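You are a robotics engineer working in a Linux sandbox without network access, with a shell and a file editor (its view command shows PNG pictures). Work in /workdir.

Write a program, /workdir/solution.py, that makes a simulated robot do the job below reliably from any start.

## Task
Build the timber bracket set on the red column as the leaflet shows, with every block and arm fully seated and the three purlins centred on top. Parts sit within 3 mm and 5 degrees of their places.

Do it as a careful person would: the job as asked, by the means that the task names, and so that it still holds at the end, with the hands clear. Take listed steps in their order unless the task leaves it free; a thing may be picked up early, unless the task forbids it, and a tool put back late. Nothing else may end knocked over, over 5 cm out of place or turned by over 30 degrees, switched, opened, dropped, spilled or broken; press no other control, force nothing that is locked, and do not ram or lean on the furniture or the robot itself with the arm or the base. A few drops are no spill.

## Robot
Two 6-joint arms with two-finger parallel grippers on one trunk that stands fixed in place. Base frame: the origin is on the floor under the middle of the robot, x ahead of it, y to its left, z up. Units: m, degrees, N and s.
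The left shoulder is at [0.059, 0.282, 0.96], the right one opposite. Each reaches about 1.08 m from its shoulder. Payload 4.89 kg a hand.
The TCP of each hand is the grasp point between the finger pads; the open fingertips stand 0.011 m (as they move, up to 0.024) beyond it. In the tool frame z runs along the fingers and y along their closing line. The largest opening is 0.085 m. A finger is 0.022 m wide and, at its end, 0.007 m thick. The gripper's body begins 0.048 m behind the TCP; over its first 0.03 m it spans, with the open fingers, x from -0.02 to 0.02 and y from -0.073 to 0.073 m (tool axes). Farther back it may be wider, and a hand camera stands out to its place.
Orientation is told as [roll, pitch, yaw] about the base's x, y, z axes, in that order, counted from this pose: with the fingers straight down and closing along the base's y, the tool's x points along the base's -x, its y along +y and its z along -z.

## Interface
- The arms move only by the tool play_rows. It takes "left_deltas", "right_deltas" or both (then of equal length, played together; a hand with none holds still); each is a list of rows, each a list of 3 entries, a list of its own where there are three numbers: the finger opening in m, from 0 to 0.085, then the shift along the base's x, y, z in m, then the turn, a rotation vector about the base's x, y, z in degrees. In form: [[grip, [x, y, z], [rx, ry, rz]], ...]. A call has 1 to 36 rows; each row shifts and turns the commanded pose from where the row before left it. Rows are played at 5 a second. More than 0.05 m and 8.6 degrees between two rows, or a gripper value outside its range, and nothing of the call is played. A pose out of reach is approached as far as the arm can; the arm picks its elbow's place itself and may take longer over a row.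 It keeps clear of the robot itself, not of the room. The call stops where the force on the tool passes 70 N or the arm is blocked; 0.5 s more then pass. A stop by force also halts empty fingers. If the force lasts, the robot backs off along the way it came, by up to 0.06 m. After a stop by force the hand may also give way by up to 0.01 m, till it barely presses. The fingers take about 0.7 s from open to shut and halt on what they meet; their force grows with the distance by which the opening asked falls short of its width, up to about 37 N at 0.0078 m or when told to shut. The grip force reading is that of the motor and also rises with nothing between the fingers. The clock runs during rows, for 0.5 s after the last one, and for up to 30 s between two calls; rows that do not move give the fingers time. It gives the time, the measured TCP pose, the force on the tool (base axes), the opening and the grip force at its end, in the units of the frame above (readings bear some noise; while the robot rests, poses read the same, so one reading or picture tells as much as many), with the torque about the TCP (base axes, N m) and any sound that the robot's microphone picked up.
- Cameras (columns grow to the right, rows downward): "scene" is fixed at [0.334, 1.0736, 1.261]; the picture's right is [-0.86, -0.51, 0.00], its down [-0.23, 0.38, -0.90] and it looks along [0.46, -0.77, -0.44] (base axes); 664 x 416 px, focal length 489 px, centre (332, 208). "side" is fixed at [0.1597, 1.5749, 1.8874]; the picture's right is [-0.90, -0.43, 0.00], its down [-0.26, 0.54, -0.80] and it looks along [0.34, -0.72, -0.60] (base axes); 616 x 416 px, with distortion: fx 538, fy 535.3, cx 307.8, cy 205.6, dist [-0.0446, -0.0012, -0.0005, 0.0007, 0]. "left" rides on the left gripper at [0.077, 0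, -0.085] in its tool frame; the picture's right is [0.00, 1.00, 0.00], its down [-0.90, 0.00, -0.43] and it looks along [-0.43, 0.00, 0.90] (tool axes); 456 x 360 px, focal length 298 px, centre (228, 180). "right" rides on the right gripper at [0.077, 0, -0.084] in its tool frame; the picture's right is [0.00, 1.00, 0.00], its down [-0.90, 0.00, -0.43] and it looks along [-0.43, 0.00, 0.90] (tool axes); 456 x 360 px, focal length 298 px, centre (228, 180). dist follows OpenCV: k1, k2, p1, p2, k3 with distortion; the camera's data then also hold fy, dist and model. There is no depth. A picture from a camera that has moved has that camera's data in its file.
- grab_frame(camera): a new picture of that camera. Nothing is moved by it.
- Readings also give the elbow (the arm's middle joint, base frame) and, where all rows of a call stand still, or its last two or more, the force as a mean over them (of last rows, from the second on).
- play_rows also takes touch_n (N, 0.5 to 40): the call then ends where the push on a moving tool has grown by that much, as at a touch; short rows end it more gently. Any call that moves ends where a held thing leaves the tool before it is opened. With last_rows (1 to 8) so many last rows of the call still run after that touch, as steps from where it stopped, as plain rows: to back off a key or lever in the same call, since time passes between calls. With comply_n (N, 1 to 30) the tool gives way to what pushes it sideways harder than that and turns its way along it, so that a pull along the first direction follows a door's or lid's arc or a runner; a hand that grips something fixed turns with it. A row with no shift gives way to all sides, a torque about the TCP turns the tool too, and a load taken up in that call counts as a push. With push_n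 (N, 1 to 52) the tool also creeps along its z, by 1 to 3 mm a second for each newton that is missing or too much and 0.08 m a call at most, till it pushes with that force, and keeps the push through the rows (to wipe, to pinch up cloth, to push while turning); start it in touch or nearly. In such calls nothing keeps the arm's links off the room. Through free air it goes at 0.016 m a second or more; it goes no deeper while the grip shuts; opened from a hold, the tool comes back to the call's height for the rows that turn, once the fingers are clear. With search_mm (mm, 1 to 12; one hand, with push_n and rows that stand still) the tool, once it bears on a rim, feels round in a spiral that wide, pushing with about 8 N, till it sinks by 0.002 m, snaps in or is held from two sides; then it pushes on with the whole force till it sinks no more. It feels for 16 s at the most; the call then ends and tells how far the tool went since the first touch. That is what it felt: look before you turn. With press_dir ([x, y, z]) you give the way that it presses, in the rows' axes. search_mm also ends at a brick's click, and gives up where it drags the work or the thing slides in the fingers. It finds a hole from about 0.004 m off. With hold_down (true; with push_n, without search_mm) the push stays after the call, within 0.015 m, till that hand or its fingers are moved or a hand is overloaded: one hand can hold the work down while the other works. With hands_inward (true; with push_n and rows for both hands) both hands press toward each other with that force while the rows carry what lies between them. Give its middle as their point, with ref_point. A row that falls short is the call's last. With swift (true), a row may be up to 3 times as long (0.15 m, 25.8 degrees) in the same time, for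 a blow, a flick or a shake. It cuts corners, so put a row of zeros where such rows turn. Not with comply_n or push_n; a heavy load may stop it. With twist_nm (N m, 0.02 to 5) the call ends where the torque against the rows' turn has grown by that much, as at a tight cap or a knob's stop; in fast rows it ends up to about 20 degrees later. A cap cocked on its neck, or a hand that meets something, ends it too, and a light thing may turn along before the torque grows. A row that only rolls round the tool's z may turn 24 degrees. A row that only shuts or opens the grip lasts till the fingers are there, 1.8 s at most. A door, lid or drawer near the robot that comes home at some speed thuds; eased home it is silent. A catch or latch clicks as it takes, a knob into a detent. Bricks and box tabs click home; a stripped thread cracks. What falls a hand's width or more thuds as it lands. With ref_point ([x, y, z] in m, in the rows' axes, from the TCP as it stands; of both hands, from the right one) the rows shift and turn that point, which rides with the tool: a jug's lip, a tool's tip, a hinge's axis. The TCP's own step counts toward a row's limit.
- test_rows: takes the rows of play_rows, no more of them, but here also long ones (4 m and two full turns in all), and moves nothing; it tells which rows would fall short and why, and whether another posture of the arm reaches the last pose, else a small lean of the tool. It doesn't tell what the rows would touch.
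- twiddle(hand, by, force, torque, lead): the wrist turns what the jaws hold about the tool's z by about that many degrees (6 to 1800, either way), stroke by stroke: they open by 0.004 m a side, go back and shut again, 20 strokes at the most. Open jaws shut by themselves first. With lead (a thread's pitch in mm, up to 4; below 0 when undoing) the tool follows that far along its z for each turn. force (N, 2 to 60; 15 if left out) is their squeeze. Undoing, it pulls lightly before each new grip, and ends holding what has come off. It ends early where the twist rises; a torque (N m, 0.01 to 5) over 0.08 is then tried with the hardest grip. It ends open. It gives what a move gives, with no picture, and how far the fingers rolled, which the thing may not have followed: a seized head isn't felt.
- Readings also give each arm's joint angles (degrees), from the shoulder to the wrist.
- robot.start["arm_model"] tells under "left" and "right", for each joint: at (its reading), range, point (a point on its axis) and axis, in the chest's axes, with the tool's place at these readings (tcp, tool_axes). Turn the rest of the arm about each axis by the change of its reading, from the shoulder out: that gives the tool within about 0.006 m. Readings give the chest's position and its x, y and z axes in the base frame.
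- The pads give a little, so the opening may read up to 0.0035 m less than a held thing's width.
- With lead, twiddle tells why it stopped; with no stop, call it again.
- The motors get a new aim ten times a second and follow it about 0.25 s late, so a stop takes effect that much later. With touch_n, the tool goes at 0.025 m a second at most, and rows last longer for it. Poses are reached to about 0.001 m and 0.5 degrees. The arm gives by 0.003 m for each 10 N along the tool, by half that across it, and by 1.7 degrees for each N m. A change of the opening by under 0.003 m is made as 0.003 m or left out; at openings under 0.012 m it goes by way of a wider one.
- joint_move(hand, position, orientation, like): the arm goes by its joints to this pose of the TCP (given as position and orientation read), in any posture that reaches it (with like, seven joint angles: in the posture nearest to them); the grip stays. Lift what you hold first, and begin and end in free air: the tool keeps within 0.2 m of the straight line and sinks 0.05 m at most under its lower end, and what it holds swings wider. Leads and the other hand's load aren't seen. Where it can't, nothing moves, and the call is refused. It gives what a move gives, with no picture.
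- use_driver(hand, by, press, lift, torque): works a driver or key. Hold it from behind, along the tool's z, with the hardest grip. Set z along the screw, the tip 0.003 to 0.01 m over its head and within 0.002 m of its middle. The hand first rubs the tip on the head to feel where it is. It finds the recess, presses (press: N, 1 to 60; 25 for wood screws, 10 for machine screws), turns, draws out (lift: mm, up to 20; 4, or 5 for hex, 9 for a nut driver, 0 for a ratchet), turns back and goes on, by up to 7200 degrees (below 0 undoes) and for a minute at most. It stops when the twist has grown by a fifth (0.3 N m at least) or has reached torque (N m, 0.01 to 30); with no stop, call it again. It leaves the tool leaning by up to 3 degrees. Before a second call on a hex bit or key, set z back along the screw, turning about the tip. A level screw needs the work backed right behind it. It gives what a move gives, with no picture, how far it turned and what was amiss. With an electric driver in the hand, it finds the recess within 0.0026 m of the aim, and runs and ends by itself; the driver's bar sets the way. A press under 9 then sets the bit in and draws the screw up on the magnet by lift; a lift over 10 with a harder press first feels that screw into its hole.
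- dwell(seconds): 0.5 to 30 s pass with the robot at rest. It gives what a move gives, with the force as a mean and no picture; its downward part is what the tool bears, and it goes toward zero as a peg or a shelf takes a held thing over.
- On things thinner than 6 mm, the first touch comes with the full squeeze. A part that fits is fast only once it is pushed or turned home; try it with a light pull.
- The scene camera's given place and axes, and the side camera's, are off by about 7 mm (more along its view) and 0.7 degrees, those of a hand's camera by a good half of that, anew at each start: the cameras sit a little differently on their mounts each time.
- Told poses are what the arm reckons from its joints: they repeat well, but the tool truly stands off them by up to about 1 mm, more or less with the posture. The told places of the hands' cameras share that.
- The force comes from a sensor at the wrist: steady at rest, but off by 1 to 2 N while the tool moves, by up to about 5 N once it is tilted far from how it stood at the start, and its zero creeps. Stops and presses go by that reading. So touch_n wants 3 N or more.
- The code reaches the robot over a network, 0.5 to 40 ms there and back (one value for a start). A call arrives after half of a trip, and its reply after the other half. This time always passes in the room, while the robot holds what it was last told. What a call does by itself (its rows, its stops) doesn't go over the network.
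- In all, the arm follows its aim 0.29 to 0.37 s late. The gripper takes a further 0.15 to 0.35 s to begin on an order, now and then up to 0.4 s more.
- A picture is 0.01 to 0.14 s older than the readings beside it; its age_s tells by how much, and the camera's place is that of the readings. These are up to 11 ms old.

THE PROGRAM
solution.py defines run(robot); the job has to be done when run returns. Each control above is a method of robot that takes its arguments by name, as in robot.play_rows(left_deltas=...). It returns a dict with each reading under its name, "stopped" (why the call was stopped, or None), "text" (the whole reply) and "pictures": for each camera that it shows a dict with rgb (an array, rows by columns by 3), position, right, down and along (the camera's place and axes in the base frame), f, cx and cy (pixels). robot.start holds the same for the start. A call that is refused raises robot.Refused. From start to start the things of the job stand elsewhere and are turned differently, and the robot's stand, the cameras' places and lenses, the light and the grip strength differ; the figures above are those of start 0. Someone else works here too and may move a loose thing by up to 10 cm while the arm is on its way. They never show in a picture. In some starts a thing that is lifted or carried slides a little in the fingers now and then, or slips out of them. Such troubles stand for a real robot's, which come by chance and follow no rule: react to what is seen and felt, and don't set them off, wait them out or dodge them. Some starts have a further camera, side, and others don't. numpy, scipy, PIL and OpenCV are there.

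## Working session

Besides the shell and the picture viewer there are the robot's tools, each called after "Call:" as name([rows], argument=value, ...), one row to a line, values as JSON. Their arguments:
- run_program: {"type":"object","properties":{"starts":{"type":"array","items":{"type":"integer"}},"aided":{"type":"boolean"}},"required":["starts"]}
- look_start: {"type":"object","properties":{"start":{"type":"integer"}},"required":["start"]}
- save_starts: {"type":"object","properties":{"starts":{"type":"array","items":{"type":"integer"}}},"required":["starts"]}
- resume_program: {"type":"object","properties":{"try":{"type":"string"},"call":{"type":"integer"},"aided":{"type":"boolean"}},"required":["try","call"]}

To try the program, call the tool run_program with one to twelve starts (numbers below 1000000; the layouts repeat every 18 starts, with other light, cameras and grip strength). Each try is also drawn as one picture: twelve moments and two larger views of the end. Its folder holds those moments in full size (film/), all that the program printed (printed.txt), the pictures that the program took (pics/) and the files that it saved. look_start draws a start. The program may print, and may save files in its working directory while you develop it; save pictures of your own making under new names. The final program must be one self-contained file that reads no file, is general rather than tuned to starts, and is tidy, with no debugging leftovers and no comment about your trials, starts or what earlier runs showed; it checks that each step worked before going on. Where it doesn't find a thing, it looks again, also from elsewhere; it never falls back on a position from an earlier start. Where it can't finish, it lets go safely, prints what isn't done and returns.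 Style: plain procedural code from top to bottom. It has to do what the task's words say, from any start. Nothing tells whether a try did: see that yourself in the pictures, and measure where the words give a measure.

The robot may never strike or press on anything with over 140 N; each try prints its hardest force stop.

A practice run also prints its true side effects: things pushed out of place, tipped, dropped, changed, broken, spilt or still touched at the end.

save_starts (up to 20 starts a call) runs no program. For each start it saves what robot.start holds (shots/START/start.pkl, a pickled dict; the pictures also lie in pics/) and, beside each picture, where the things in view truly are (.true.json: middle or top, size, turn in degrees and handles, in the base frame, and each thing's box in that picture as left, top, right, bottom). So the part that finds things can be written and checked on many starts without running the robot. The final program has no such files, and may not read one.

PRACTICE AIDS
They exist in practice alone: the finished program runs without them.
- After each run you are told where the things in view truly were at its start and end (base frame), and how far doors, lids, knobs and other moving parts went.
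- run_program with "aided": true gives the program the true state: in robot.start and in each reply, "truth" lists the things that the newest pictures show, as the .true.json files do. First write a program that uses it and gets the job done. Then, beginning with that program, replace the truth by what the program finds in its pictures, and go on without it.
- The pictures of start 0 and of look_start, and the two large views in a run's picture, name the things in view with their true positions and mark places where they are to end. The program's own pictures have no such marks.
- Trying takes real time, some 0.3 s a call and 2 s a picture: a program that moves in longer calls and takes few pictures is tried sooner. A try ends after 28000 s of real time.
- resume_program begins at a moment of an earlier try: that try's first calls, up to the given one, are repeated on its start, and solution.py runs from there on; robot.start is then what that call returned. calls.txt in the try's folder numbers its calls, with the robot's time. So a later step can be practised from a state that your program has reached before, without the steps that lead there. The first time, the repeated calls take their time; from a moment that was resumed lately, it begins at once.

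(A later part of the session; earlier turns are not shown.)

Call:
run_program(starts=[108,109,110,111,112,113,114,115,116,117,118,119])

```text
start 108: the program ran to its end; ended at 1241 s after 775 calls; force stops 0; side effects: none; picture: runs/025_start108/film.png
truly, at the start (base frame, m): large cap block middle [0.966, 0.535, 0.759], turned 172.0 degrees; short bracket arm middle [0.927, 0.287, 0.758], turned 158.0 degrees; crossing bracket arm middle [0.687, 0.088, 0.758], turned 131.0 degrees; cross slotted block middle [0.75, -0.254, 0.751], turned 112.0 degrees; cross slotted block middle [0.718, -0.053, 0.751], turned -73.0 degrees; bearing block middle [0.674, -0.119, 0.751], turned -169.0 degrees; bearing block middle [0.996, -0.245, 0.751], turned 137.0 degrees; long bracket arm middle [0.796, 0.419, 0.759], turned 5.0 degrees; short bracket arm middle [0.981, 0.015, 0.758], turned -16.0 degrees; short bracket arm middle [0.841, -0.195, 0.758], turned 115.0 degrees; beaked cross beam middle [0.801, 0.485, 0.755], turned 1.0 degrees; bearing block middle [0.678, -0.198, 0.751], turned 111.0 degrees; bearing block middle [0.803, -0.059, 0.751], turned 31.0 degrees; bearing block middle [0.817, 0.007, 0.751], turned -120.0 degrees; bearing block middle [0.933, 0.106, 0.751], turned 163.0 degrees; bearing block middle [0.888, -0.32, 0.751], turned -128.0 degrees
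truly, at the end (base frame, m): large cap block middle [0.82, 0.159, 0.819], turned 90.0 degrees; short bracket arm middle [0.82, 0.159, 0.842], turned 90.0 degrees; crossing bracket arm middle [0.82, 0.159, 0.842], turned 0.0 degrees; cross slotted block middle [0.758, 0.16, 0.865], turned 90.0 degrees; cross slotted block middle [0.882, 0.159, 0.865], turned -90.0 degrees; bearing block middle [0.758, 0.098, 0.909], turned -90.0 degrees; bearing block middle [0.758, 0.222, 0.909], turned -90.0 degrees; long bracket arm middle [0.82, 0.159, 0.886], turned 90.0 degrees; short bracket arm middle [0.882, 0.159, 0.886], turned -90.0 degrees; short bracket arm middle [0.758, 0.16, 0.886], turned 90.0 degrees; beaked cross beam middle [0.82, 0.16, 0.883], turned 0.0 degrees; bearing block middle [0.882, 0.097, 0.909], turned 90.0 degrees; bearing block middle [0.882, 0.221, 0.909], turned -90.0 degrees; bearing block middle [0.82, 0.097, 0.865], turned 90.0 degrees; bearing block middle [0.82, 0.221, 0.865], turned -90.0 degrees; bearing block middle [0.82, 0.279, 0.909], turned 90.0 degrees
built 20 pictures 294 {'line': 135, 'fail': 0, 'reloc': 0}

start 109: the program ran to its end; ended at 1439 s after 932 calls; force stops 0; side effects: none; picture: runs/025_start109/film.png
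truly, at the start (base frame, m): large cap block middle [0.814, 0.563, 0.759], turned 39.0 degrees; short bracket arm middle [0.869, 0.113, 0.758], turned -177.0 degrees; crossing bracket arm middle [0.709, -0.065, 0.758], turned 89.0 degrees; cross slotted block middle [1.026, -0.198, 0.751], turned -120.0 degrees; cross slotted block middle [0.943, -0.005, 0.751], turned 169.0 degrees; bearing block middle [0.923, -0.299, 0.751], turned 16.0 degrees; bearing block middle [0.705, -0.217, 0.751], turned -110.0 degrees; long bracket arm middle [0.82, 0.237, 0.759], turned 0.0 degrees; short bracket arm middle [0.658, 0.004, 0.758], turned -84.0 degrees; short bracket arm middle [0.858, -0.216, 0.759], turned 12.0 degrees; beaked cross beam middle [0.762, 0.34, 0.755], turned -4.0 degrees; bearing block middle [0.671, -0.279, 0.751], turned 89.0 degrees; bearing block middle [0.929, -0.371, 0.751], turned -80.0 degrees; bearing block middle [0.805, -0.299, 0.751], turned 36.0 degrees; bearing block middle [0.863, -0.145, 0.751], turned 48.0 degrees; bearing block middle [1.006, -0.087, 0.751], turned 20.0 degrees
truly, at the end (base frame, m): large cap block middle [0.82, 0.009, 0.819], turned -180.0 degrees; short bracket arm middle [0.82, 0.009, 0.842], turned -90.0 degrees; crossing bracket arm middle [0.82, 0.009, 0.842], turned -180.0 degrees; cross slotted block middle [0.758, 0.009, 0.865], turned -90.0 degrees; cross slotted block middle [0.882, 0.009, 0.865], turned 90.0 degrees; bearing block middle [0.881, -0.053, 0.909], turned 90.0 degrees; bearing block middle [0.882, 0.071, 0.909], turned -90.0 degrees; long bracket arm middle [0.82, 0.01, 0.886], turned 90.0 degrees; short bracket arm middle [0.882, 0.009, 0.886], turned 90.0 degrees; short bracket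 arm middle [0.758, 0.009, 0.886], turned -90.0 degrees; beaked cross beam middle [0.82, 0.009, 0.883], turned -180.0 degrees; bearing block middle [0.758, -0.052, 0.909], turned 90.0 degrees; bearing block middle [0.82, 0.13, 0.909], turned 90.0 degrees; bearing block middle [0.758, 0.071, 0.909], turned -90.0 degrees; bearing block middle [0.82, 0.071, 0.865], turned 90.0 degrees; bearing block middle [0.82, -0.053, 0.865], turned 90.0 degrees
the beam does not go in
built 20 pictures 371 {'line': 192, 'fail': 7, 'reloc': 4}

start 110: the program ran to its end; ended at 1200 s after 763 calls; force stops 0; side effects: none; picture: runs/025_start110/film.png
truly, at the start (base frame, m): large cap block middle [0.969, 0.477, 0.759], turned -37.0 degrees; short bracket arm middle [0.832, 0.199, 0.758], turned -7.0 degrees; crossing bracket arm middle [0.661, -0.046, 0.758], turned -72.0 degrees; cross slotted block middle [0.99, -0.196, 0.751], turned -96.0 degrees; cross slotted block middle [0.776, -0.241, 0.751], turned 54.0 degrees; bearing block middle [0.796, -0.101, 0.751], turned 16.0 degrees; bearing block middle [0.962, -0.375, 0.751], turned -25.0 degrees; long bracket arm middle [0.776, 0.329, 0.759], turned 7.0 degrees; short bracket arm middle [0.878, -0.247, 0.758], turned 100.0 degrees; short bracket arm middle [0.936, -0.068, 0.758], turned -179.0 degrees; beaked cross beam middle [0.807, 0.386, 0.755], turned -2.0 degrees; bearing block middle [0.732, -0.15, 0.751], turned 92.0 degrees; bearing block middle [0.818, -0.178, 0.751], turned 16.0 degrees; bearing block middle [0.628, -0.342, 0.751], turned 85.0 degrees; bearing block middle [0.906, 0.09, 0.751], turned -167.0 degrees; bearing block middle [0.936, -0.14, 0.751], turned -9.0 degrees
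truly, at the end (base frame, m): large cap block middle [0.77, 0.06, 0.819], turned -180.0 degrees; short bracket arm middle [0.769, 0.06, 0.842], turned 90.0 degrees; crossing bracket arm middle [0.769, 0.06, 0.842], turned 180.0 degrees; cross slotted block middle [0.831, 0.06, 0.865], turned -90.0 degrees; cross slotted block middle [0.707, 0.06, 0.865], turned 0.0 degrees; bearing block middle [0.769, -0.002, 0.865], turned -90.0 degrees; bearing block middle [0.77, -0.06, 0.909], turned -90.0 degrees; long bracket arm middle [0.769, 0.06, 0.886], turned 90.0 degrees; short bracket arm middle [0.707, 0.06, 0.886], turned 90.0 degrees; short bracket arm middle [0.831, 0.06, 0.886], turned 90.0 degrees; beaked cross beam middle [0.769, 0.06, 0.883], turned 180.0 degrees; bearing block middle [0.707, -0.001, 0.909], turned -90.0 degrees; bearing block middle [0.832, -0.002, 0.909], turned -90.0 degrees; bearing block middle [0.769, 0.179, 0.909], turned 90.0 degrees; bearing block middle [0.769, 0.121, 0.865], turned 90.0 degrees; bearing block middle [0.831, 0.122, 0.909], turned 90.0 degrees
built 20 pictures 300 {'line': 155, 'fail': 1, 'reloc': 3}

start 111: the program ran to its end; ended at 1145 s after 723 calls; force stops 0; side effects: none; picture: runs/025_start111/film.png
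truly, at the start (base frame, m): large cap block middle [0.888, 0.532, 0.759], turned 37.0 degrees; short bracket arm middle [0.703, 0.295, 0.758], turned -147.0 degrees; crossing bracket arm middle [0.657, 0.103, 0.759], turned -80.0 degrees; cross slotted block middle [0.648, -0.179, 0.751], turned -139.0 degrees; cross slotted block middle [0.749, 0.039, 0.751], turned -152.0 degrees; bearing block middle [0.633, -0.056, 0.751], turned 60.0 degrees; bearing block middle [0.67, -0.279, 0.751], turned -31.0 degrees; long bracket arm middle [0.749, 0.415, 0.759], turned 0.0 degrees; short bracket arm middle [0.883, 0.261, 0.758], turned 122.0 degrees; short bracket arm middle [0.913, 0.072, 0.758], turned -170.0 degrees; beaked cross beam middle [0.773, 0.719, 0.755], turned 9.0 degrees; bearing block middle [0.772, -0.157, 0.751], turned -154.0 degrees; bearing block middle [0.976, -0.161, 0.751], turned -30.0 degrees; bearing block middle [0.801, -0.254, 0.751], turned 107.0 degrees; bearing block middle [0.934, -0.306, 0.751], turned 85.0 degrees; bearing block middle [0.749, -0.068, 0.751], turned 38.0 degrees
truly, at the end (base frame, m): large cap block middle [0.77, 0.16, 0.819], turned 0.0 degrees; short bracket arm middle [0.77, 0.16, 0.842], turned -90.0 degrees; crossing bracket arm middle [0.769, 0.16, 0.842], turned 180.0 degrees; cross slotted block middle [0.708, 0.16, 0.865], turned 90.0 degrees; cross slotted block middle [0.831, 0.16, 0.865], turned 0.0 degrees; bearing block middle [0.77, 0.097, 0.865], turned -90.0 degrees; bearing block middle [0.77, 0.28, 0.909], turned -90.0 degrees; long bracket arm middle [0.77, 0.16, 0.886], turned 90.0 degrees; short bracket arm middle [0.832, 0.16, 0.886], turned 90.0 degrees; short bracket arm middle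 [0.708, 0.161, 0.886], turned 90.0 degrees; beaked cross beam middle [0.769, 0.16, 0.883], turned 180.0 degrees; bearing block middle [0.708, 0.099, 0.909], turned 90.0 degrees; bearing block middle [0.831, 0.098, 0.909], turned 90.0 degrees; bearing block middle [0.708, 0.222, 0.909], turned -90.0 degrees; bearing block middle [0.769, 0.04, 0.909], turned 90.0 degrees; bearing block middle [0.77, 0.221, 0.865], turned -90.0 degrees
built 20 pictures 282 {'line': 140, 'fail': 0, 'reloc': 2}

start 112: the program ran to its end; ended at 1301 s after 786 calls; force stops 0; side effects: none; picture: runs/025_start112/film.png
truly, at the start (base frame, m): large cap block middle [0.976, 0.6, 0.759], turned -57.0 degrees; short bracket arm middle [0.657, 0.154, 0.759], turned -83.0 degrees; crossing bracket arm middle [0.73, 0.099, 0.758], turned -94.0 degrees; cross slotted block middle [0.94, -0.297, 0.751], turned 160.0 degrees; cross slotted block middle [0.683, -0.183, 0.751], turned 47.0 degrees; bearing block middle [0.719, -0.102, 0.751], turned 119.0 degrees; bearing block middle [0.731, -0.261, 0.751], turned -140.0 degrees; long bracket arm middle [0.807, 0.367, 0.759], turned -2.0 degrees; short bracket arm middle [1.005, 0.076, 0.758], turned -155.0 degrees; short bracket arm middle [0.817, -0.04, 0.758], turned 64.0 degrees; beaked cross beam middle [0.811, 0.431, 0.755], turned 4.0 degrees; bearing block middle [0.849, -0.188, 0.751], turned -80.0 degrees; bearing block middle [0.776, -0.169, 0.751], turned -41.0 degrees; bearing block middle [0.934, -0.112, 0.751], turned -89.0 degrees; bearing block middle [0.738, -0.041, 0.751], turned 70.0 degrees; bearing block middle [0.858, -0.301, 0.751], turned 161.0 degrees
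truly, at the end (base frame, m): large cap block middle [0.82, 0.11, 0.819], turned -180.0 degrees; short bracket arm middle [0.881, 0.109, 0.886], turned 90.0 degrees; crossing bracket arm middle [0.819, 0.11, 0.842], turned -180.0 degrees; cross slotted block middle [0.758, 0.11, 0.865], turned 90.0 degrees; cross slotted block middle [0.881, 0.11, 0.865], turned 90.0 degrees; bearing block middle [0.819, 0.048, 0.865], turned 90.0 degrees; bearing block middle [0.82, 0.23, 0.909], turned 90.0 degrees; long bracket arm middle [0.819, 0.11, 0.886], turned 90.0 degrees; short bracket arm middle [0.758, 0.11, 0.886], turned -90.0 degrees; short bracket arm middle [0.82, 0.11, 0.842], turned 90.0 degrees; beaked cross beam middle [0.819, 0.11, 0.883], turned 0.0 degrees; bearing block middle [0.882, 0.047, 0.909], turned 90.0 degrees; bearing block middle [0.758, 0.048, 0.909], turned 90.0 degrees; bearing block middle [0.882, 0.171, 0.909], turned 90.0 degrees; bearing block middle [0.82, 0.171, 0.865], turned 90.0 degrees; bearing block middle [0.819, -0.011, 0.909], turned -90.0 degrees
built 20 pictures 295 {'line': 136, 'fail': 0, 'reloc': 5}

start 113: the program ran to its end; ended at 1298 s after 714 calls; force stops 0; side effects: none; picture: runs/025_start113/film.png
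truly, at the start (base frame, m): large cap block middle [0.827, 0.607, 0.759], turned 12.0 degrees; short bracket arm middle [0.683, 0.191, 0.759], turned -90.0 degrees; crossing bracket arm middle [0.805, -0.009, 0.758], turned -164.0 degrees; cross slotted block middle [0.756, -0.203, 0.751], turned 141.0 degrees; cross slotted block middle [0.995, -0.114, 0.751], turned 175.0 degrees; bearing block middle [0.875, -0.32, 0.751], turned -91.0 degrees; bearing block middle [0.838, -0.235, 0.751], turned -149.0 degrees; long bracket arm middle [0.877, 0.193, 0.758], turned 144.0 degrees; short bracket arm middle [1.011, -0.309, 0.758], turned 127.0 degrees; short bracket arm middle [0.985, 0.015, 0.758], turned -161.0 degrees; beaked cross beam middle [0.826, 0.422, 0.755], turned -1.0 degrees; bearing block middle [0.927, -0.115, 0.751], turned 61.0 degrees; bearing block middle [0.813, -0.118, 0.751], turned 55.0 degrees; bearing block middle [0.744, -0.266, 0.751], turned -171.0 degrees; bearing block middle [0.914, -0.216, 0.751], turned 8.0 degrees; bearing block middle [0.704, 0.078, 0.751], turned -78.0 degrees
truly, at the end (base frame, m): large cap block middle [0.82, 0.109, 0.819], turned -180.0 degrees; short bracket arm middle [0.82, 0.109, 0.842], turned -90.0 degrees; crossing bracket arm middle [0.82, 0.109, 0.842], turned 180.0 degrees; cross slotted block middle [0.758, 0.11, 0.865], turned 180.0 degrees; cross slotted block middle [0.882, 0.109, 0.865], turned 180.0 degrees; bearing block middle [0.82, -0.01, 0.909], turned -90.0 degrees; bearing block middle [0.758, 0.171, 0.909], turned -90.0 degrees; long bracket arm middle [0.82, 0.109, 0.886], turned 90.0 degrees; short bracket arm middle [0.758, 0.11, 0.886], turned -90.0 degrees; short bracket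 arm middle [0.882, 0.109, 0.886], turned 90.0 degrees; beaked cross beam middle [0.82, 0.109, 0.883], turned 0.0 degrees; bearing block middle [0.883, 0.171, 0.909], turned -90.0 degrees; bearing block middle [0.82, 0.047, 0.865], turned 90.0 degrees; bearing block middle [0.82, 0.229, 0.909], turned 90.0 degrees; bearing block middle [0.882, 0.047, 0.909], turned -90.0 degrees; bearing block middle [0.82, 0.171, 0.865], turned 90.0 degrees
a short arm is not where it was
built 20 pictures 263 {'line': 101, 'fail': 0, 'reloc': 3}

start 114: the program ran to its end; ended at 1254 s after 739 calls; force stops 0; side effects: none; picture: runs/025_start114/film.png
truly, at the start (base frame, m): large cap block middle [0.89, 0.455, 0.759], turned -68.0 degrees; short bracket arm middle [0.684, 0.162, 0.758], turned 31.0 degrees; crossing bracket arm middle [0.824, -0.1, 0.758], turned 96.0 degrees; cross slotted block middle [0.648, -0.254, 0.751], turned 61.0 degrees; cross slotted block middle [0.632, -0.156, 0.751], turned 132.0 degrees; bearing block middle [0.908, -0.354, 0.751], turned -47.0 degrees; bearing block middle [0.63, -0.333, 0.751], turned -44.0 degrees; long bracket arm middle [0.743, 0.328, 0.759], turned 4.0 degrees; short bracket arm middle [0.961, -0.21, 0.758], turned -81.0 degrees; short bracket arm middle [0.742, -0.151, 0.758], turned -99.0 degrees; beaked cross beam middle [0.72, 0.391, 0.755], turned 1.0 degrees; bearing block middle [0.725, -0.299, 0.751], turned -118.0 degrees; bearing block middle [0.798, -0.413, 0.751], turned -160.0 degrees; bearing block middle [0.736, -0.03, 0.751], turned 107.0 degrees; bearing block middle [0.954, -0.091, 0.751], turned 157.0 degrees; bearing block middle [0.652, -0.078, 0.751], turned -16.0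 degrees
truly, at the end (base frame, m): large cap block middle [0.77, 0.06, 0.819], turned 90.0 degrees; short bracket arm middle [0.77, 0.059, 0.842], turned -90.0 degrees; crossing bracket arm middle [0.77, 0.06, 0.842], turned 0.0 degrees; cross slotted block middle [0.708, 0.06, 0.865], turned 0.0 degrees; cross slotted block middle [0.832, 0.06, 0.865], turned -90.0 degrees; bearing block middle [0.77, 0.179, 0.909], turned 90.0 degrees; bearing block middle [0.708, 0.122, 0.909], turned 90.0 degrees; long bracket arm middle [0.77, 0.06, 0.886], turned -90.0 degrees; short bracket arm middle [0.708, 0.06, 0.886], turned -90.0 degrees; short bracket arm middle [0.832, 0.06, 0.886], turned -90.0 degrees; beaked cross beam middle [0.77, 0.06, 0.883], turned 180.0 degrees; bearing block middle [0.708, -0.001, 0.909], turned -90.0 degrees; bearing block middle [0.769, -0.06, 0.909], turned -90.0 degrees; bearing block middle [0.77, 0.121, 0.865], turned 90.0 degrees; bearing block middle [0.832, 0.122, 0.909], turned 90.0 degrees; bearing block middle [0.77, -0.002, 0.865], turned 90.0 degrees
a cross slotted block is not where it was
built 20 pictures 277 {'line': 112, 'fail': 1, 'reloc': 0}

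start 115: the program ran to its end; ended at 1283 s after 797 calls; force stops 0; side effects: none; picture: runs/025_start115/film.png
truly, at the start (base frame, m): large cap block middle [0.916, 0.581, 0.759], turned -56.0 degrees; short bracket arm middle [0.822, 0.242, 0.758], turned 172.0 degrees; crossing bracket arm middle [0.659, 0.19, 0.758], turned -131.0 degrees; cross slotted block middle [0.596, -0.128, 0.751], turned 7.0 degrees; cross slotted block middle [0.69, -0.382, 0.751], turned 14.0 degrees; bearing block middle [0.711, -0.17, 0.751], turned -98.0 degrees; bearing block middle [0.82, -0.177, 0.751], turned -155.0 degrees; long bracket arm middle [0.772, 0.379, 0.758], turned 174.0 degrees; short bracket arm middle [0.876, -0.086, 0.759], turned 4.0 degrees; short bracket arm middle [0.826, -0.011, 0.758], turned -10.0 degrees; beaked cross beam middle [0.74, 0.43, 0.755], turned 0.0 degrees; bearing block middle [0.702, -0.052, 0.751], turned 99.0 degrees; bearing block middle [0.617, -0.322, 0.751], turned -63.0 degrees; bearing block middle [0.968, -0.22, 0.751], turned -75.0 degrees; bearing block middle [0.617, -0.013, 0.751], turned 74.0 degrees; bearing block middle [0.672, -0.247, 0.751], turned 31.0 degrees
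truly, at the end (base frame, m): large cap block middle [0.77, 0.109, 0.819], turned 180.0 degrees; short bracket arm middle [0.831, 0.109, 0.886], turned -90.0 degrees; crossing bracket arm middle [0.77, 0.11, 0.842], turned 180.0 degrees; cross slotted block middle [0.831, 0.109, 0.865], turned 89.0 degrees; cross slotted block middle [0.707, 0.11, 0.865], turned 0.0 degrees; bearing block middle [0.708, 0.048, 0.909], turned -90.0 degrees; bearing block middle [0.832, 0.171, 0.909], turned 90.0 degrees; long bracket arm middle [0.769, 0.11, 0.886], turned -90.0 degrees; short bracket arm middle [0.707, 0.11, 0.886], turned -90.0 degrees; short bracket arm middle [0.77, 0.109, 0.842], turned 90.0 degrees; beaked cross beam middle [0.769, 0.11, 0.883], turned 0.0 degrees; bearing block middle [0.77, 0.171, 0.865], turned -90.0 degrees; bearing block middle [0.769, -0.01, 0.909], turned -90.0 degrees; bearing block middle [0.831, 0.047, 0.909], turned -90.0 degrees; bearing block middle [0.769, 0.048, 0.865], turned -90.0 degrees; bearing block middle [0.708, 0.172, 0.909], turned -90.0 degrees
built 20 pictures 306 {'line': 154, 'fail': 0, 'reloc': 0}

start 116: the program ran to its end; ended at 1147 s after 745 calls; force stops 0; side effects: none; picture: runs/025_start116/film.png
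truly, at the start (base frame, m): large cap block middle [0.696, 0.486, 0.759], turned 135.0 degrees; short bracket arm middle [0.713, 0.131, 0.758], turned -4.0 degrees; crossing bracket arm middle [0.679, 0.012, 0.758], turned 95.0 degrees; cross slotted block middle [0.898, -0.121, 0.751], turned 145.0 degrees; cross slotted block middle [0.735, -0.349, 0.751], turned 2.0 degrees; bearing block middle [0.925, -0.255, 0.751], turned 73.0 degrees; bearing block middle [0.613, -0.274, 0.751], turned -98.0 degrees; long bracket arm middle [0.758, 0.283, 0.759], turned 3.0 degrees; short bracket arm middle [0.767, -0.23, 0.759], turned 0.0 degrees; short bracket arm middle [0.714, -0.154, 0.759], turned 8.0 degrees; beaked cross beam middle [0.781, 0.338, 0.755], turned 1.0 degrees; bearing block middle [0.67, -0.327, 0.751], turned 75.0 degrees; bearing block middle [0.79, -0.473, 0.751], turned 84.0 degrees; bearing block middle [0.706, -0.426, 0.751], turned -175.0 degrees; bearing block middle [0.947, 0.04, 0.751], turned -52.0 degrees; bearing block middle [0.623, -0.4, 0.751], turned -90.0 degrees
truly, at the end (base frame, m): large cap block middle [0.77, 0.01, 0.819], turned 90.0 degrees; short bracket arm middle [0.77, 0.01, 0.842], turned 90.0 degrees; crossing bracket arm middle [0.77, 0.01, 0.842], turned 180.0 degrees; cross slotted block middle [0.831, 0.01, 0.865], turned 90.0 degrees; cross slotted block middle [0.707, 0.01, 0.865], turned 180.0 degrees; bearing block middle [0.769, -0.052, 0.865], turned 90.0 degrees; bearing block middle [0.831, 0.072, 0.909], turned -90.0 degrees; long bracket arm middle [0.769, 0.011, 0.886], turned 90.0 degrees; short bracket arm middle [0.707, 0.011, 0.886], turned 90.0 degrees; short bracket arm middle [0.831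, 0.01, 0.886], turned -90.0 degrees; beaked cross beam middle [0.769, 0.01, 0.883], turned 180.0 degrees; bearing block middle [0.708, -0.051, 0.909], turned -90.0 degrees; bearing block middle [0.769, -0.109, 0.909], turned 90.0 degrees; bearing block middle [0.77, 0.13, 0.909], turned 90.0 degrees; bearing block middle [0.77, 0.071, 0.865], turned 90.0 degrees; bearing block middle [0.707, 0.073, 0.909], turned 90.0 degrees
built 20 pictures 289 {'line': 140, 'fail': 0, 'reloc': 3}

start 117: the program ran to its end; ended at 983 s after 610 calls; force stops 0; side effects: none; picture: runs/025_start117/film.png
truly, at the start (base frame, m): large cap block middle [0.903, 0.416, 0.759], turned 85.0 degrees; short bracket arm middle [0.719, 0.183, 0.758], turned -179.0 degrees; crossing bracket arm middle [0.664, -0.007, 0.758], turned -74.0 degrees; cross slotted block middle [0.672, -0.351, 0.751], turned 157.0 degrees; cross slotted block middle [0.801, -0.187, 0.751], turned -31.0 degrees; bearing block middle [1.004, -0.158, 0.751], turned 21.0 degrees; bearing block middle [0.874, -0.344, 0.751], turned 135.0 degrees; long bracket arm middle [0.82, 0.329, 0.759], turned 5.0 degrees; short bracket arm middle [0.67, -0.228, 0.758], turned -95.0 degrees; short bracket arm middle [0.898, 0.127, 0.758], turned -52.0 degrees; beaked cross beam middle [0.74, 0.41, 0.755], turned -12.0 degrees; bearing block middle [0.781, -0.306, 0.751], turned 152.0 degrees; bearing block middle [0.608, -0.146, 0.751], turned 104.0 degrees; bearing block middle [0.859, -0.064, 0.751], turned -82.0 degrees; bearing block middle [0.595, -0.083, 0.751], turned -18.0 degrees; bearing block middle [0.756, -0.059, 0.751], turned 155.0 degrees
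truly, at the end (base frame, m): large cap block middle [0.77, 0.06, 0.819], turned -90.0 degrees; short bracket arm middle [0.77, 0.06, 0.842], turned -90.0 degrees; crossing bracket arm middle [0.77, 0.06, 0.842], turned 180.0 degrees; cross slotted block middle [0.708, 0.06, 0.865], turned 90.0 degrees; cross slotted block middle [0.832, 0.06, 0.865], turned -90.0 degrees; bearing block middle [0.832, -0.002, 0.909], turned 90.0 degrees; bearing block middle [0.77, 0.181, 0.909], turned -90.0 degrees; long bracket arm middle [0.77, 0.06, 0.886], turned 90.0 degrees; short bracket arm middle [0.708, 0.061, 0.886], turned -90.0 degrees; short bracket arm middle [0.832, 0.06, 0.886], turned -90.0 degrees; beaked cross beam middle [0.77, 0.06, 0.883], turned 180.0 degrees; bearing block middle [0.708, 0.123, 0.909], turned -90.0 degrees; bearing block middle [0.708, -0.001, 0.909], turned 90.0 degrees; bearing block middle [0.77, -0.002, 0.865], turned -90.0 degrees; bearing block middle [0.832, 0.121, 0.909], turned 90.0 degrees; bearing block middle [0.77, 0.122, 0.865], turned 90.0 degrees
built 20 pictures 227 {'line': 87, 'fail': 0, 'reloc': 1}

start 118: the program ran to its end; ended at 1183 s after 702 calls; force stops 0; side effects: none; picture: runs/025_start118/film.png
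truly, at the start (base frame, m): large cap block middle [0.776, 0.199, 0.759], turned 14.0 degrees; short bracket arm middle [0.654, 0.179, 0.758], turned 122.0 degrees; crossing bracket arm middle [0.955, -0.095, 0.758], turned 85.0 degrees; cross slotted block middle [0.659, -0.424, 0.751], turned 178.0 degrees; cross slotted block middle [0.633, -0.322, 0.751], turned 64.0 degrees; bearing block middle [0.629, 0.022, 0.751], turned -169.0 degrees; bearing block middle [0.623, -0.132, 0.751], turned 13.0 degrees; long bracket arm middle [0.727, 0.424, 0.758], turned 175.0 degrees; short bracket arm middle [0.836, -0.164, 0.758], turned 17.0 degrees; short bracket arm middle [0.698, -0.168, 0.758], turned 105.0 degrees; beaked cross beam middle [0.747, 0.297, 0.755], turned -176.0 degrees; bearing block middle [0.717, -0.341, 0.751], turned -4.0 degrees; bearing block middle [1.003, -0.272, 0.751], turned 66.0 degrees; bearing block middle [0.736, -0.049, 0.751], turned -68.0 degrees; bearing block middle [1.023, -0.135, 0.751], turned -12.0 degrees; bearing block middle [0.85, -0.084, 0.751], turned -8.0 degrees
truly, at the end (base frame, m): large cap block middle [0.77, 0.06, 0.819], turned -90.0 degrees; short bracket arm middle [0.77, 0.06, 0.842], turned 90.0 degrees; crossing bracket arm middle [0.77, 0.06, 0.842], turned 0.0 degrees; cross slotted block middle [0.708, 0.06, 0.865], turned 0.0 degrees; cross slotted block middle [0.832, 0.059, 0.865], turned -90.0 degrees; bearing block middle [0.77, 0.122, 0.865], turned -90.0 degrees; bearing block middle [0.707, -0.002, 0.909], turned 89.0 degrees; long bracket arm middle [0.77, 0.059, 0.886], turned 90.0 degrees; short bracket arm middle [0.832, 0.059, 0.886], turned -90.0 degrees; short bracket arm middle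 [0.708, 0.06, 0.886], turned -90.0 degrees; beaked cross beam middle [0.77, 0.06, 0.883], turned 0.0 degrees; bearing block middle [0.77, -0.06, 0.909], turned -90.0 degrees; bearing block middle [0.77, 0.179, 0.909], turned 90.0 degrees; bearing block middle [0.769, -0.003, 0.865], turned -90.0 degrees; bearing block middle [0.832, -0.003, 0.909], turned 90.0 degrees; bearing block middle [0.832, 0.121, 0.909], turned -90.0 degrees
a short purlin is not where it was
built 20 pictures 265 {'line': 107, 'fail': 0, 'reloc': 0}

start 119: the program ran to its end; ended at 1360 s after 903 calls; force stops 0; side effects: none; picture: runs/025_start119/film.png
truly, at the start (base frame, m): large cap block middle [0.936, 0.481, 0.759], turned -118.0 degrees; short bracket arm middle [0.709, 0.139, 0.758], turned -180.0 degrees; crossing bracket arm middle [0.652, -0.013, 0.758], turned -106.0 degrees; cross slotted block middle [0.702, -0.295, 0.751], turned 94.0 degrees; cross slotted block middle [0.92, -0.037, 0.751], turned 152.0 degrees; bearing block middle [0.648, -0.159, 0.751], turned 75.0 degrees; bearing block middle [0.742, -0.478, 0.751], turned -94.0 degrees; long bracket arm middle [0.77, 0.276, 0.759], turned 3.0 degrees; short bracket arm middle [1.041, -0.275, 0.758], turned -27.0 degrees; short bracket arm middle [0.857, -0.261, 0.758], turned -81.0 degrees; beaked cross beam middle [0.751, 0.344, 0.755], turned -1.0 degrees; bearing block middle [0.619, -0.282, 0.751], turned -140.0 degrees; bearing block middle [0.795, -0.19, 0.751], turned 6.0 degrees; bearing block middle [0.712, -0.407, 0.751], turned -108.0 degrees; bearing block middle [0.824, -0.127, 0.751], turned -150.0 degrees; bearing block middle [0.761, -0.099, 0.751], turned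 64.0 degrees
truly, at the end (base frame, m): large cap block middle [0.77, 0.01, 0.819], turned 180.0 degrees; short bracket arm middle [0.77, 0.011, 0.842], turned -90.0 degrees; crossing bracket arm middle [0.77, 0.01, 0.842], turned 0.0 degrees; cross slotted block middle [0.708, 0.01, 0.865], turned -90.0 degrees; cross slotted block middle [0.832, 0.01, 0.865], turned 90.0 degrees; bearing block middle [0.708, -0.051, 0.909], turned -90.0 degrees; bearing block middle [0.77, -0.11, 0.909], turned -90.0 degrees; long bracket arm middle [0.77, 0.01, 0.886], turned 90.0 degrees; short bracket arm middle [0.708, 0.01, 0.886], turned 90.0 degrees; short bracket arm middle [0.831, 0.01, 0.886], turned 90.0 degrees; beaked cross beam middle [0.77, 0.01, 0.883], turned 180.0 degrees; bearing block middle [0.708, 0.072, 0.909], turned 90.0 degrees; bearing block middle [0.831, 0.072, 0.909], turned -90.0 degrees; bearing block middle [0.77, 0.13, 0.909], turned 90.0 degrees; bearing block middle [0.77, -0.051, 0.865], turned 90.0 degrees; bearing block middle [0.77, 0.072, 0.865], turned 90.0 degrees
a long arm is not where it was
a bearing block is not where it was
built 20 pictures 369 {'line': 191, 'fail': 7, 'reloc': 1}
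```

```bash
cd /workdir/dev; ls ../runs/025_start109/film | tr '\n' ' '; echo; grep -h "END.*purlin" ../runs/025_start*/dev.txt | sed 's/.*\[\(.*\)\]/\1/' | python3 -c "
import sys,numpy as np
a=np.array([l.split() for l in sys.stdin],float); print(len(a),np.abs(a).max(0))"; for s in 109 119 110 114; do echo == $s; awk '/STEP/{s=$0} /LOWER FAILED/{print s}' ../runs/025_start$s/dev.txt | uniq -c; done; awk '/STEP 10/{n++} n==1' ../runs/025_start109/dev.txt | grep -E "PICK|RELOC|lower|LOWER|TROUBLE" -A2 | grep -v "^--" | grep -E "PICK|RELOC|play.*lower|LOWER|held \[" | cut -c1-150 | head -50
```

```text
00_0s.png 01_45s.png 02_108s.png 03_158s.png 04_233s.png 05_334s.png 06_470s.png 07_652s.png 08_897s.png 09_1049s.png 10_1227s.png 11_1439s.png 
36 [0.88 1.4  0.79 0.15 1.35 0.59]
== 109
      7 [375 626] STEP 10 ('beam', 0, 0, 128, 0, 30)
== 119
      2 [47 94] STEP 0 ('cap block', 0, 0, 60, 0, 11)
      2 [423 671] STEP 10 ('beam', 0, 0, 128, 0, 30)
      3 [686 1067] STEP 16 ('bearing block', 0, -120, 158, 90, 7)
== 110
      1 [362 617] STEP 10 ('beam', 0, 0, 128, 0, 30)
== 114
      1 [172 308] STEP 4 ('bearing block', 0, -62, 114, 90, 7)
[375 626] PICK advance beam [761.3  341.03 739.71] left t18 o24 h11 c3.0 open 36
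[425 693] play left lower 1 [788.5  10.1 929.2] err 0.1 F [ 0.64 -0.37 -0.76] w 20.1 
[426 693]    held [-0.07  0.71  0.15] 0.2 off seat [ 0.19  0.16 27.24  0.06  0.09 -0.01] sag 2.48
[427 696] play left lower 1 [788.4  10.4 916.8] err 2.4 F [-0.28  0.59  2.97] w 20.1 stopped in row 10 (left hand): the force on the tool changed by a
[428 696]    held [-0.09  0.72  0.16] 0.2 off seat [ 0.23  0.01 15.23 -0.31 -0.21 -0.01] sag 2.51
[428 696] LOWER FAILED
[452 724] play left lower 1 [788.5  10.1 928.8] err 0.8 F [ 0.75 -0.35 -0.7 ] w 20.1 
[453 724]    held [-0.26  0.78  0.2 ] 0.2 off seat [ 0.17  0.47 26.92  0.17 -0.1  -0.03] sag 2.15
[454 727] play left lower 1 [788.7  10.1 917. ] err 2.6 F [ 0.3 -0.3  0.9] w 20.1 stopped in row 9 (left hand): the force on the tool changed by as mu
[455 727] LOWER FAILED
[479 755] play left lower 1 [788.4   9.3 929.7] err 0.3 F [ 0.62  0.34 -0.18] w 20.1 
[480 755]    held [-0.34  0.8   0.18] 0.2 off seat [ 0.02 -0.07 27.71 -0.21  0.06 -0.02] sag 0.99
[481 758] play left lower 1 [788.6   8.7 916.8] err 2.3 F [-0.04  0.68  3.69] w 20.1 stopped in row 10 (left hand): the force on the tool changed by a
[482 758] LOWER FAILED
[494 774] play left lower 1 [789.1   9.  929.3] err 0.2 F [ 0.67 -0.37 -0.4 ] w 20.1 
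[496 777] play left lower 1 [789.2   8.7 917.1] err 2.7 F [-0.47 -0.07  4.41] w 20.1 stopped in row 10 (left hand): the force on the tool changed by a
[497 777]    held [-0.37  0.81  0.17] 0.2 off seat [ 0.8  -0.02 15.35  0.28 -0.24  0.01] sag 0.77
[497 777] LOWER FAILED
[511 795] play left lower 1 [788.    9.1 929.5] err 0.3 F [ 0.8  -0.39 -0.54] w 20.1 
[512 795]    held [-0.4   0.83  0.15] 0.2 off seat [-0.57  0.01 27.53 -0.01 -0.09 -0.02] sag 1.52
[513 798] play left lower 1 [788.    9.1 916.7] err 2.2 F [-0.35  0.01  3.2 ] w 20.1 stopped in row 10 (left hand): the force on the tool changed by a
[514 798]    held [-0.4   0.83  0.15] 0.2 off seat [-0.88 -0.27 14.81  0.05 -0.09  0.01] sag 1.68
[514 798] LOWER FAILED
[538 826] play left lower 1 [788.7   9.7 929.1] err 0.4 F [ 0.29 -0.94 -0.36] w 20.1 
[539 826]    held [-0.44  0.84  0.12] 0.1 off seat [-0.12  0.4  27.11 -0.1   0.11  0.03] sag 0.70
[540 829] play left lower 1 [788.5   9.5 917.2] err 2.8 F [-0.06  0.1   3.52] w 20.1 stopped in row 11 (left hand): the force on the tool changed by a
[541 829]    held [-0.44  0.84  0.12] 0.1 off seat [ 0.02  0.22 15.33 -0.1  -0.29  0.01] sag 0.69
[541 829] LOWER FAILED
[585 878] play left lower 1 [789.    8.2 929.6] err 0.2 F [ 0.52  0.27 -0.6 ] w 20.1 
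[586 878]    held [-0.5   0.84  0.06] 0.1 off seat [ 0.22 -0.49 27.58  0.1  -0.13  0.02] sag 0.70
[587 880] play left lower 1 [788.5   8.4 917.3] err 2.7 F [0.4 0.1 1.2] w 20.1 stopped in row 9 (left hand): the force on the tool changed by as much 
[588 880] LOWER FAILED
```

```bash
cd /workdir; ls; ls dev dev/src; cat dev/mk.sh; ls runs | tail -15; wc -l dev/src/*.py
```

```text
dev
pics
runs
shots
solution.py
start0
dev:
a.png
all0.png
all1.png
all2.png
b.png
base.py
c.png
col.py
exp2.pkl
f2.py
fake.py
fall.py
fit.pkl
fitgeo.py
forces.py
geo.pkl
geo.py
inject.txt
jam.py
mk.sh
o1.txt
o2.txt
off.py
q.py
res.sh
sheet.py
src
src_v1
src_v2
src_v3
src_v4
st1.py
st2.py
sub.py
t1.py
t10.py
t11.py
t2.py
t3.py
t4.py
t5.py
t6.py
t7.py
t8.py
t9.py
t_grip.py
truecam.py
w0.pkl
w1.pkl
w10.pkl
w11.pkl
w12.pkl
w13.pkl
w14.pkl
w15.pkl
w2.pkl
w3.pkl
w4.pkl
w5.pkl
w6.pkl
w7.pkl
w8.pkl
w9.pkl
x1.py
x10.py
x11.py
x12.py
x13.py
x14.py
x2.txt
x3.py
x4.py
x5.py
x6.py
x7.txt
x8.py
x9.txt

dev/src:
a.py
b.py
c.py
collect.py
d.py
e.py
z.py
#!/bin/bash
cd /workdir/dev/src; cat a.py b.py c.py d.py e.py > /workdir/solution.py
[ "$1" = final ] || cat z.py >> /workdir/solution.py
[ -n "$2" ] && echo "$2" >> /workdir/solution.py
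python3 -m py_compile /workdir/solution.py; rm -rf /workdir/__pycache__
024_start29
024_start32
024_start35
025_start108
025_start109
025_start110
025_start111
025_start112
025_start113
025_start114
025_start115
025_start116
025_start117
025_start118
025_start119
  230 dev/src/a.py
  386 dev/src/b.py
  368 dev/src/c.py
   59 dev/src/collect.py
  293 dev/src/d.py
  562 dev/src/e.py
   86 dev/src/z.py
 1984 total
```

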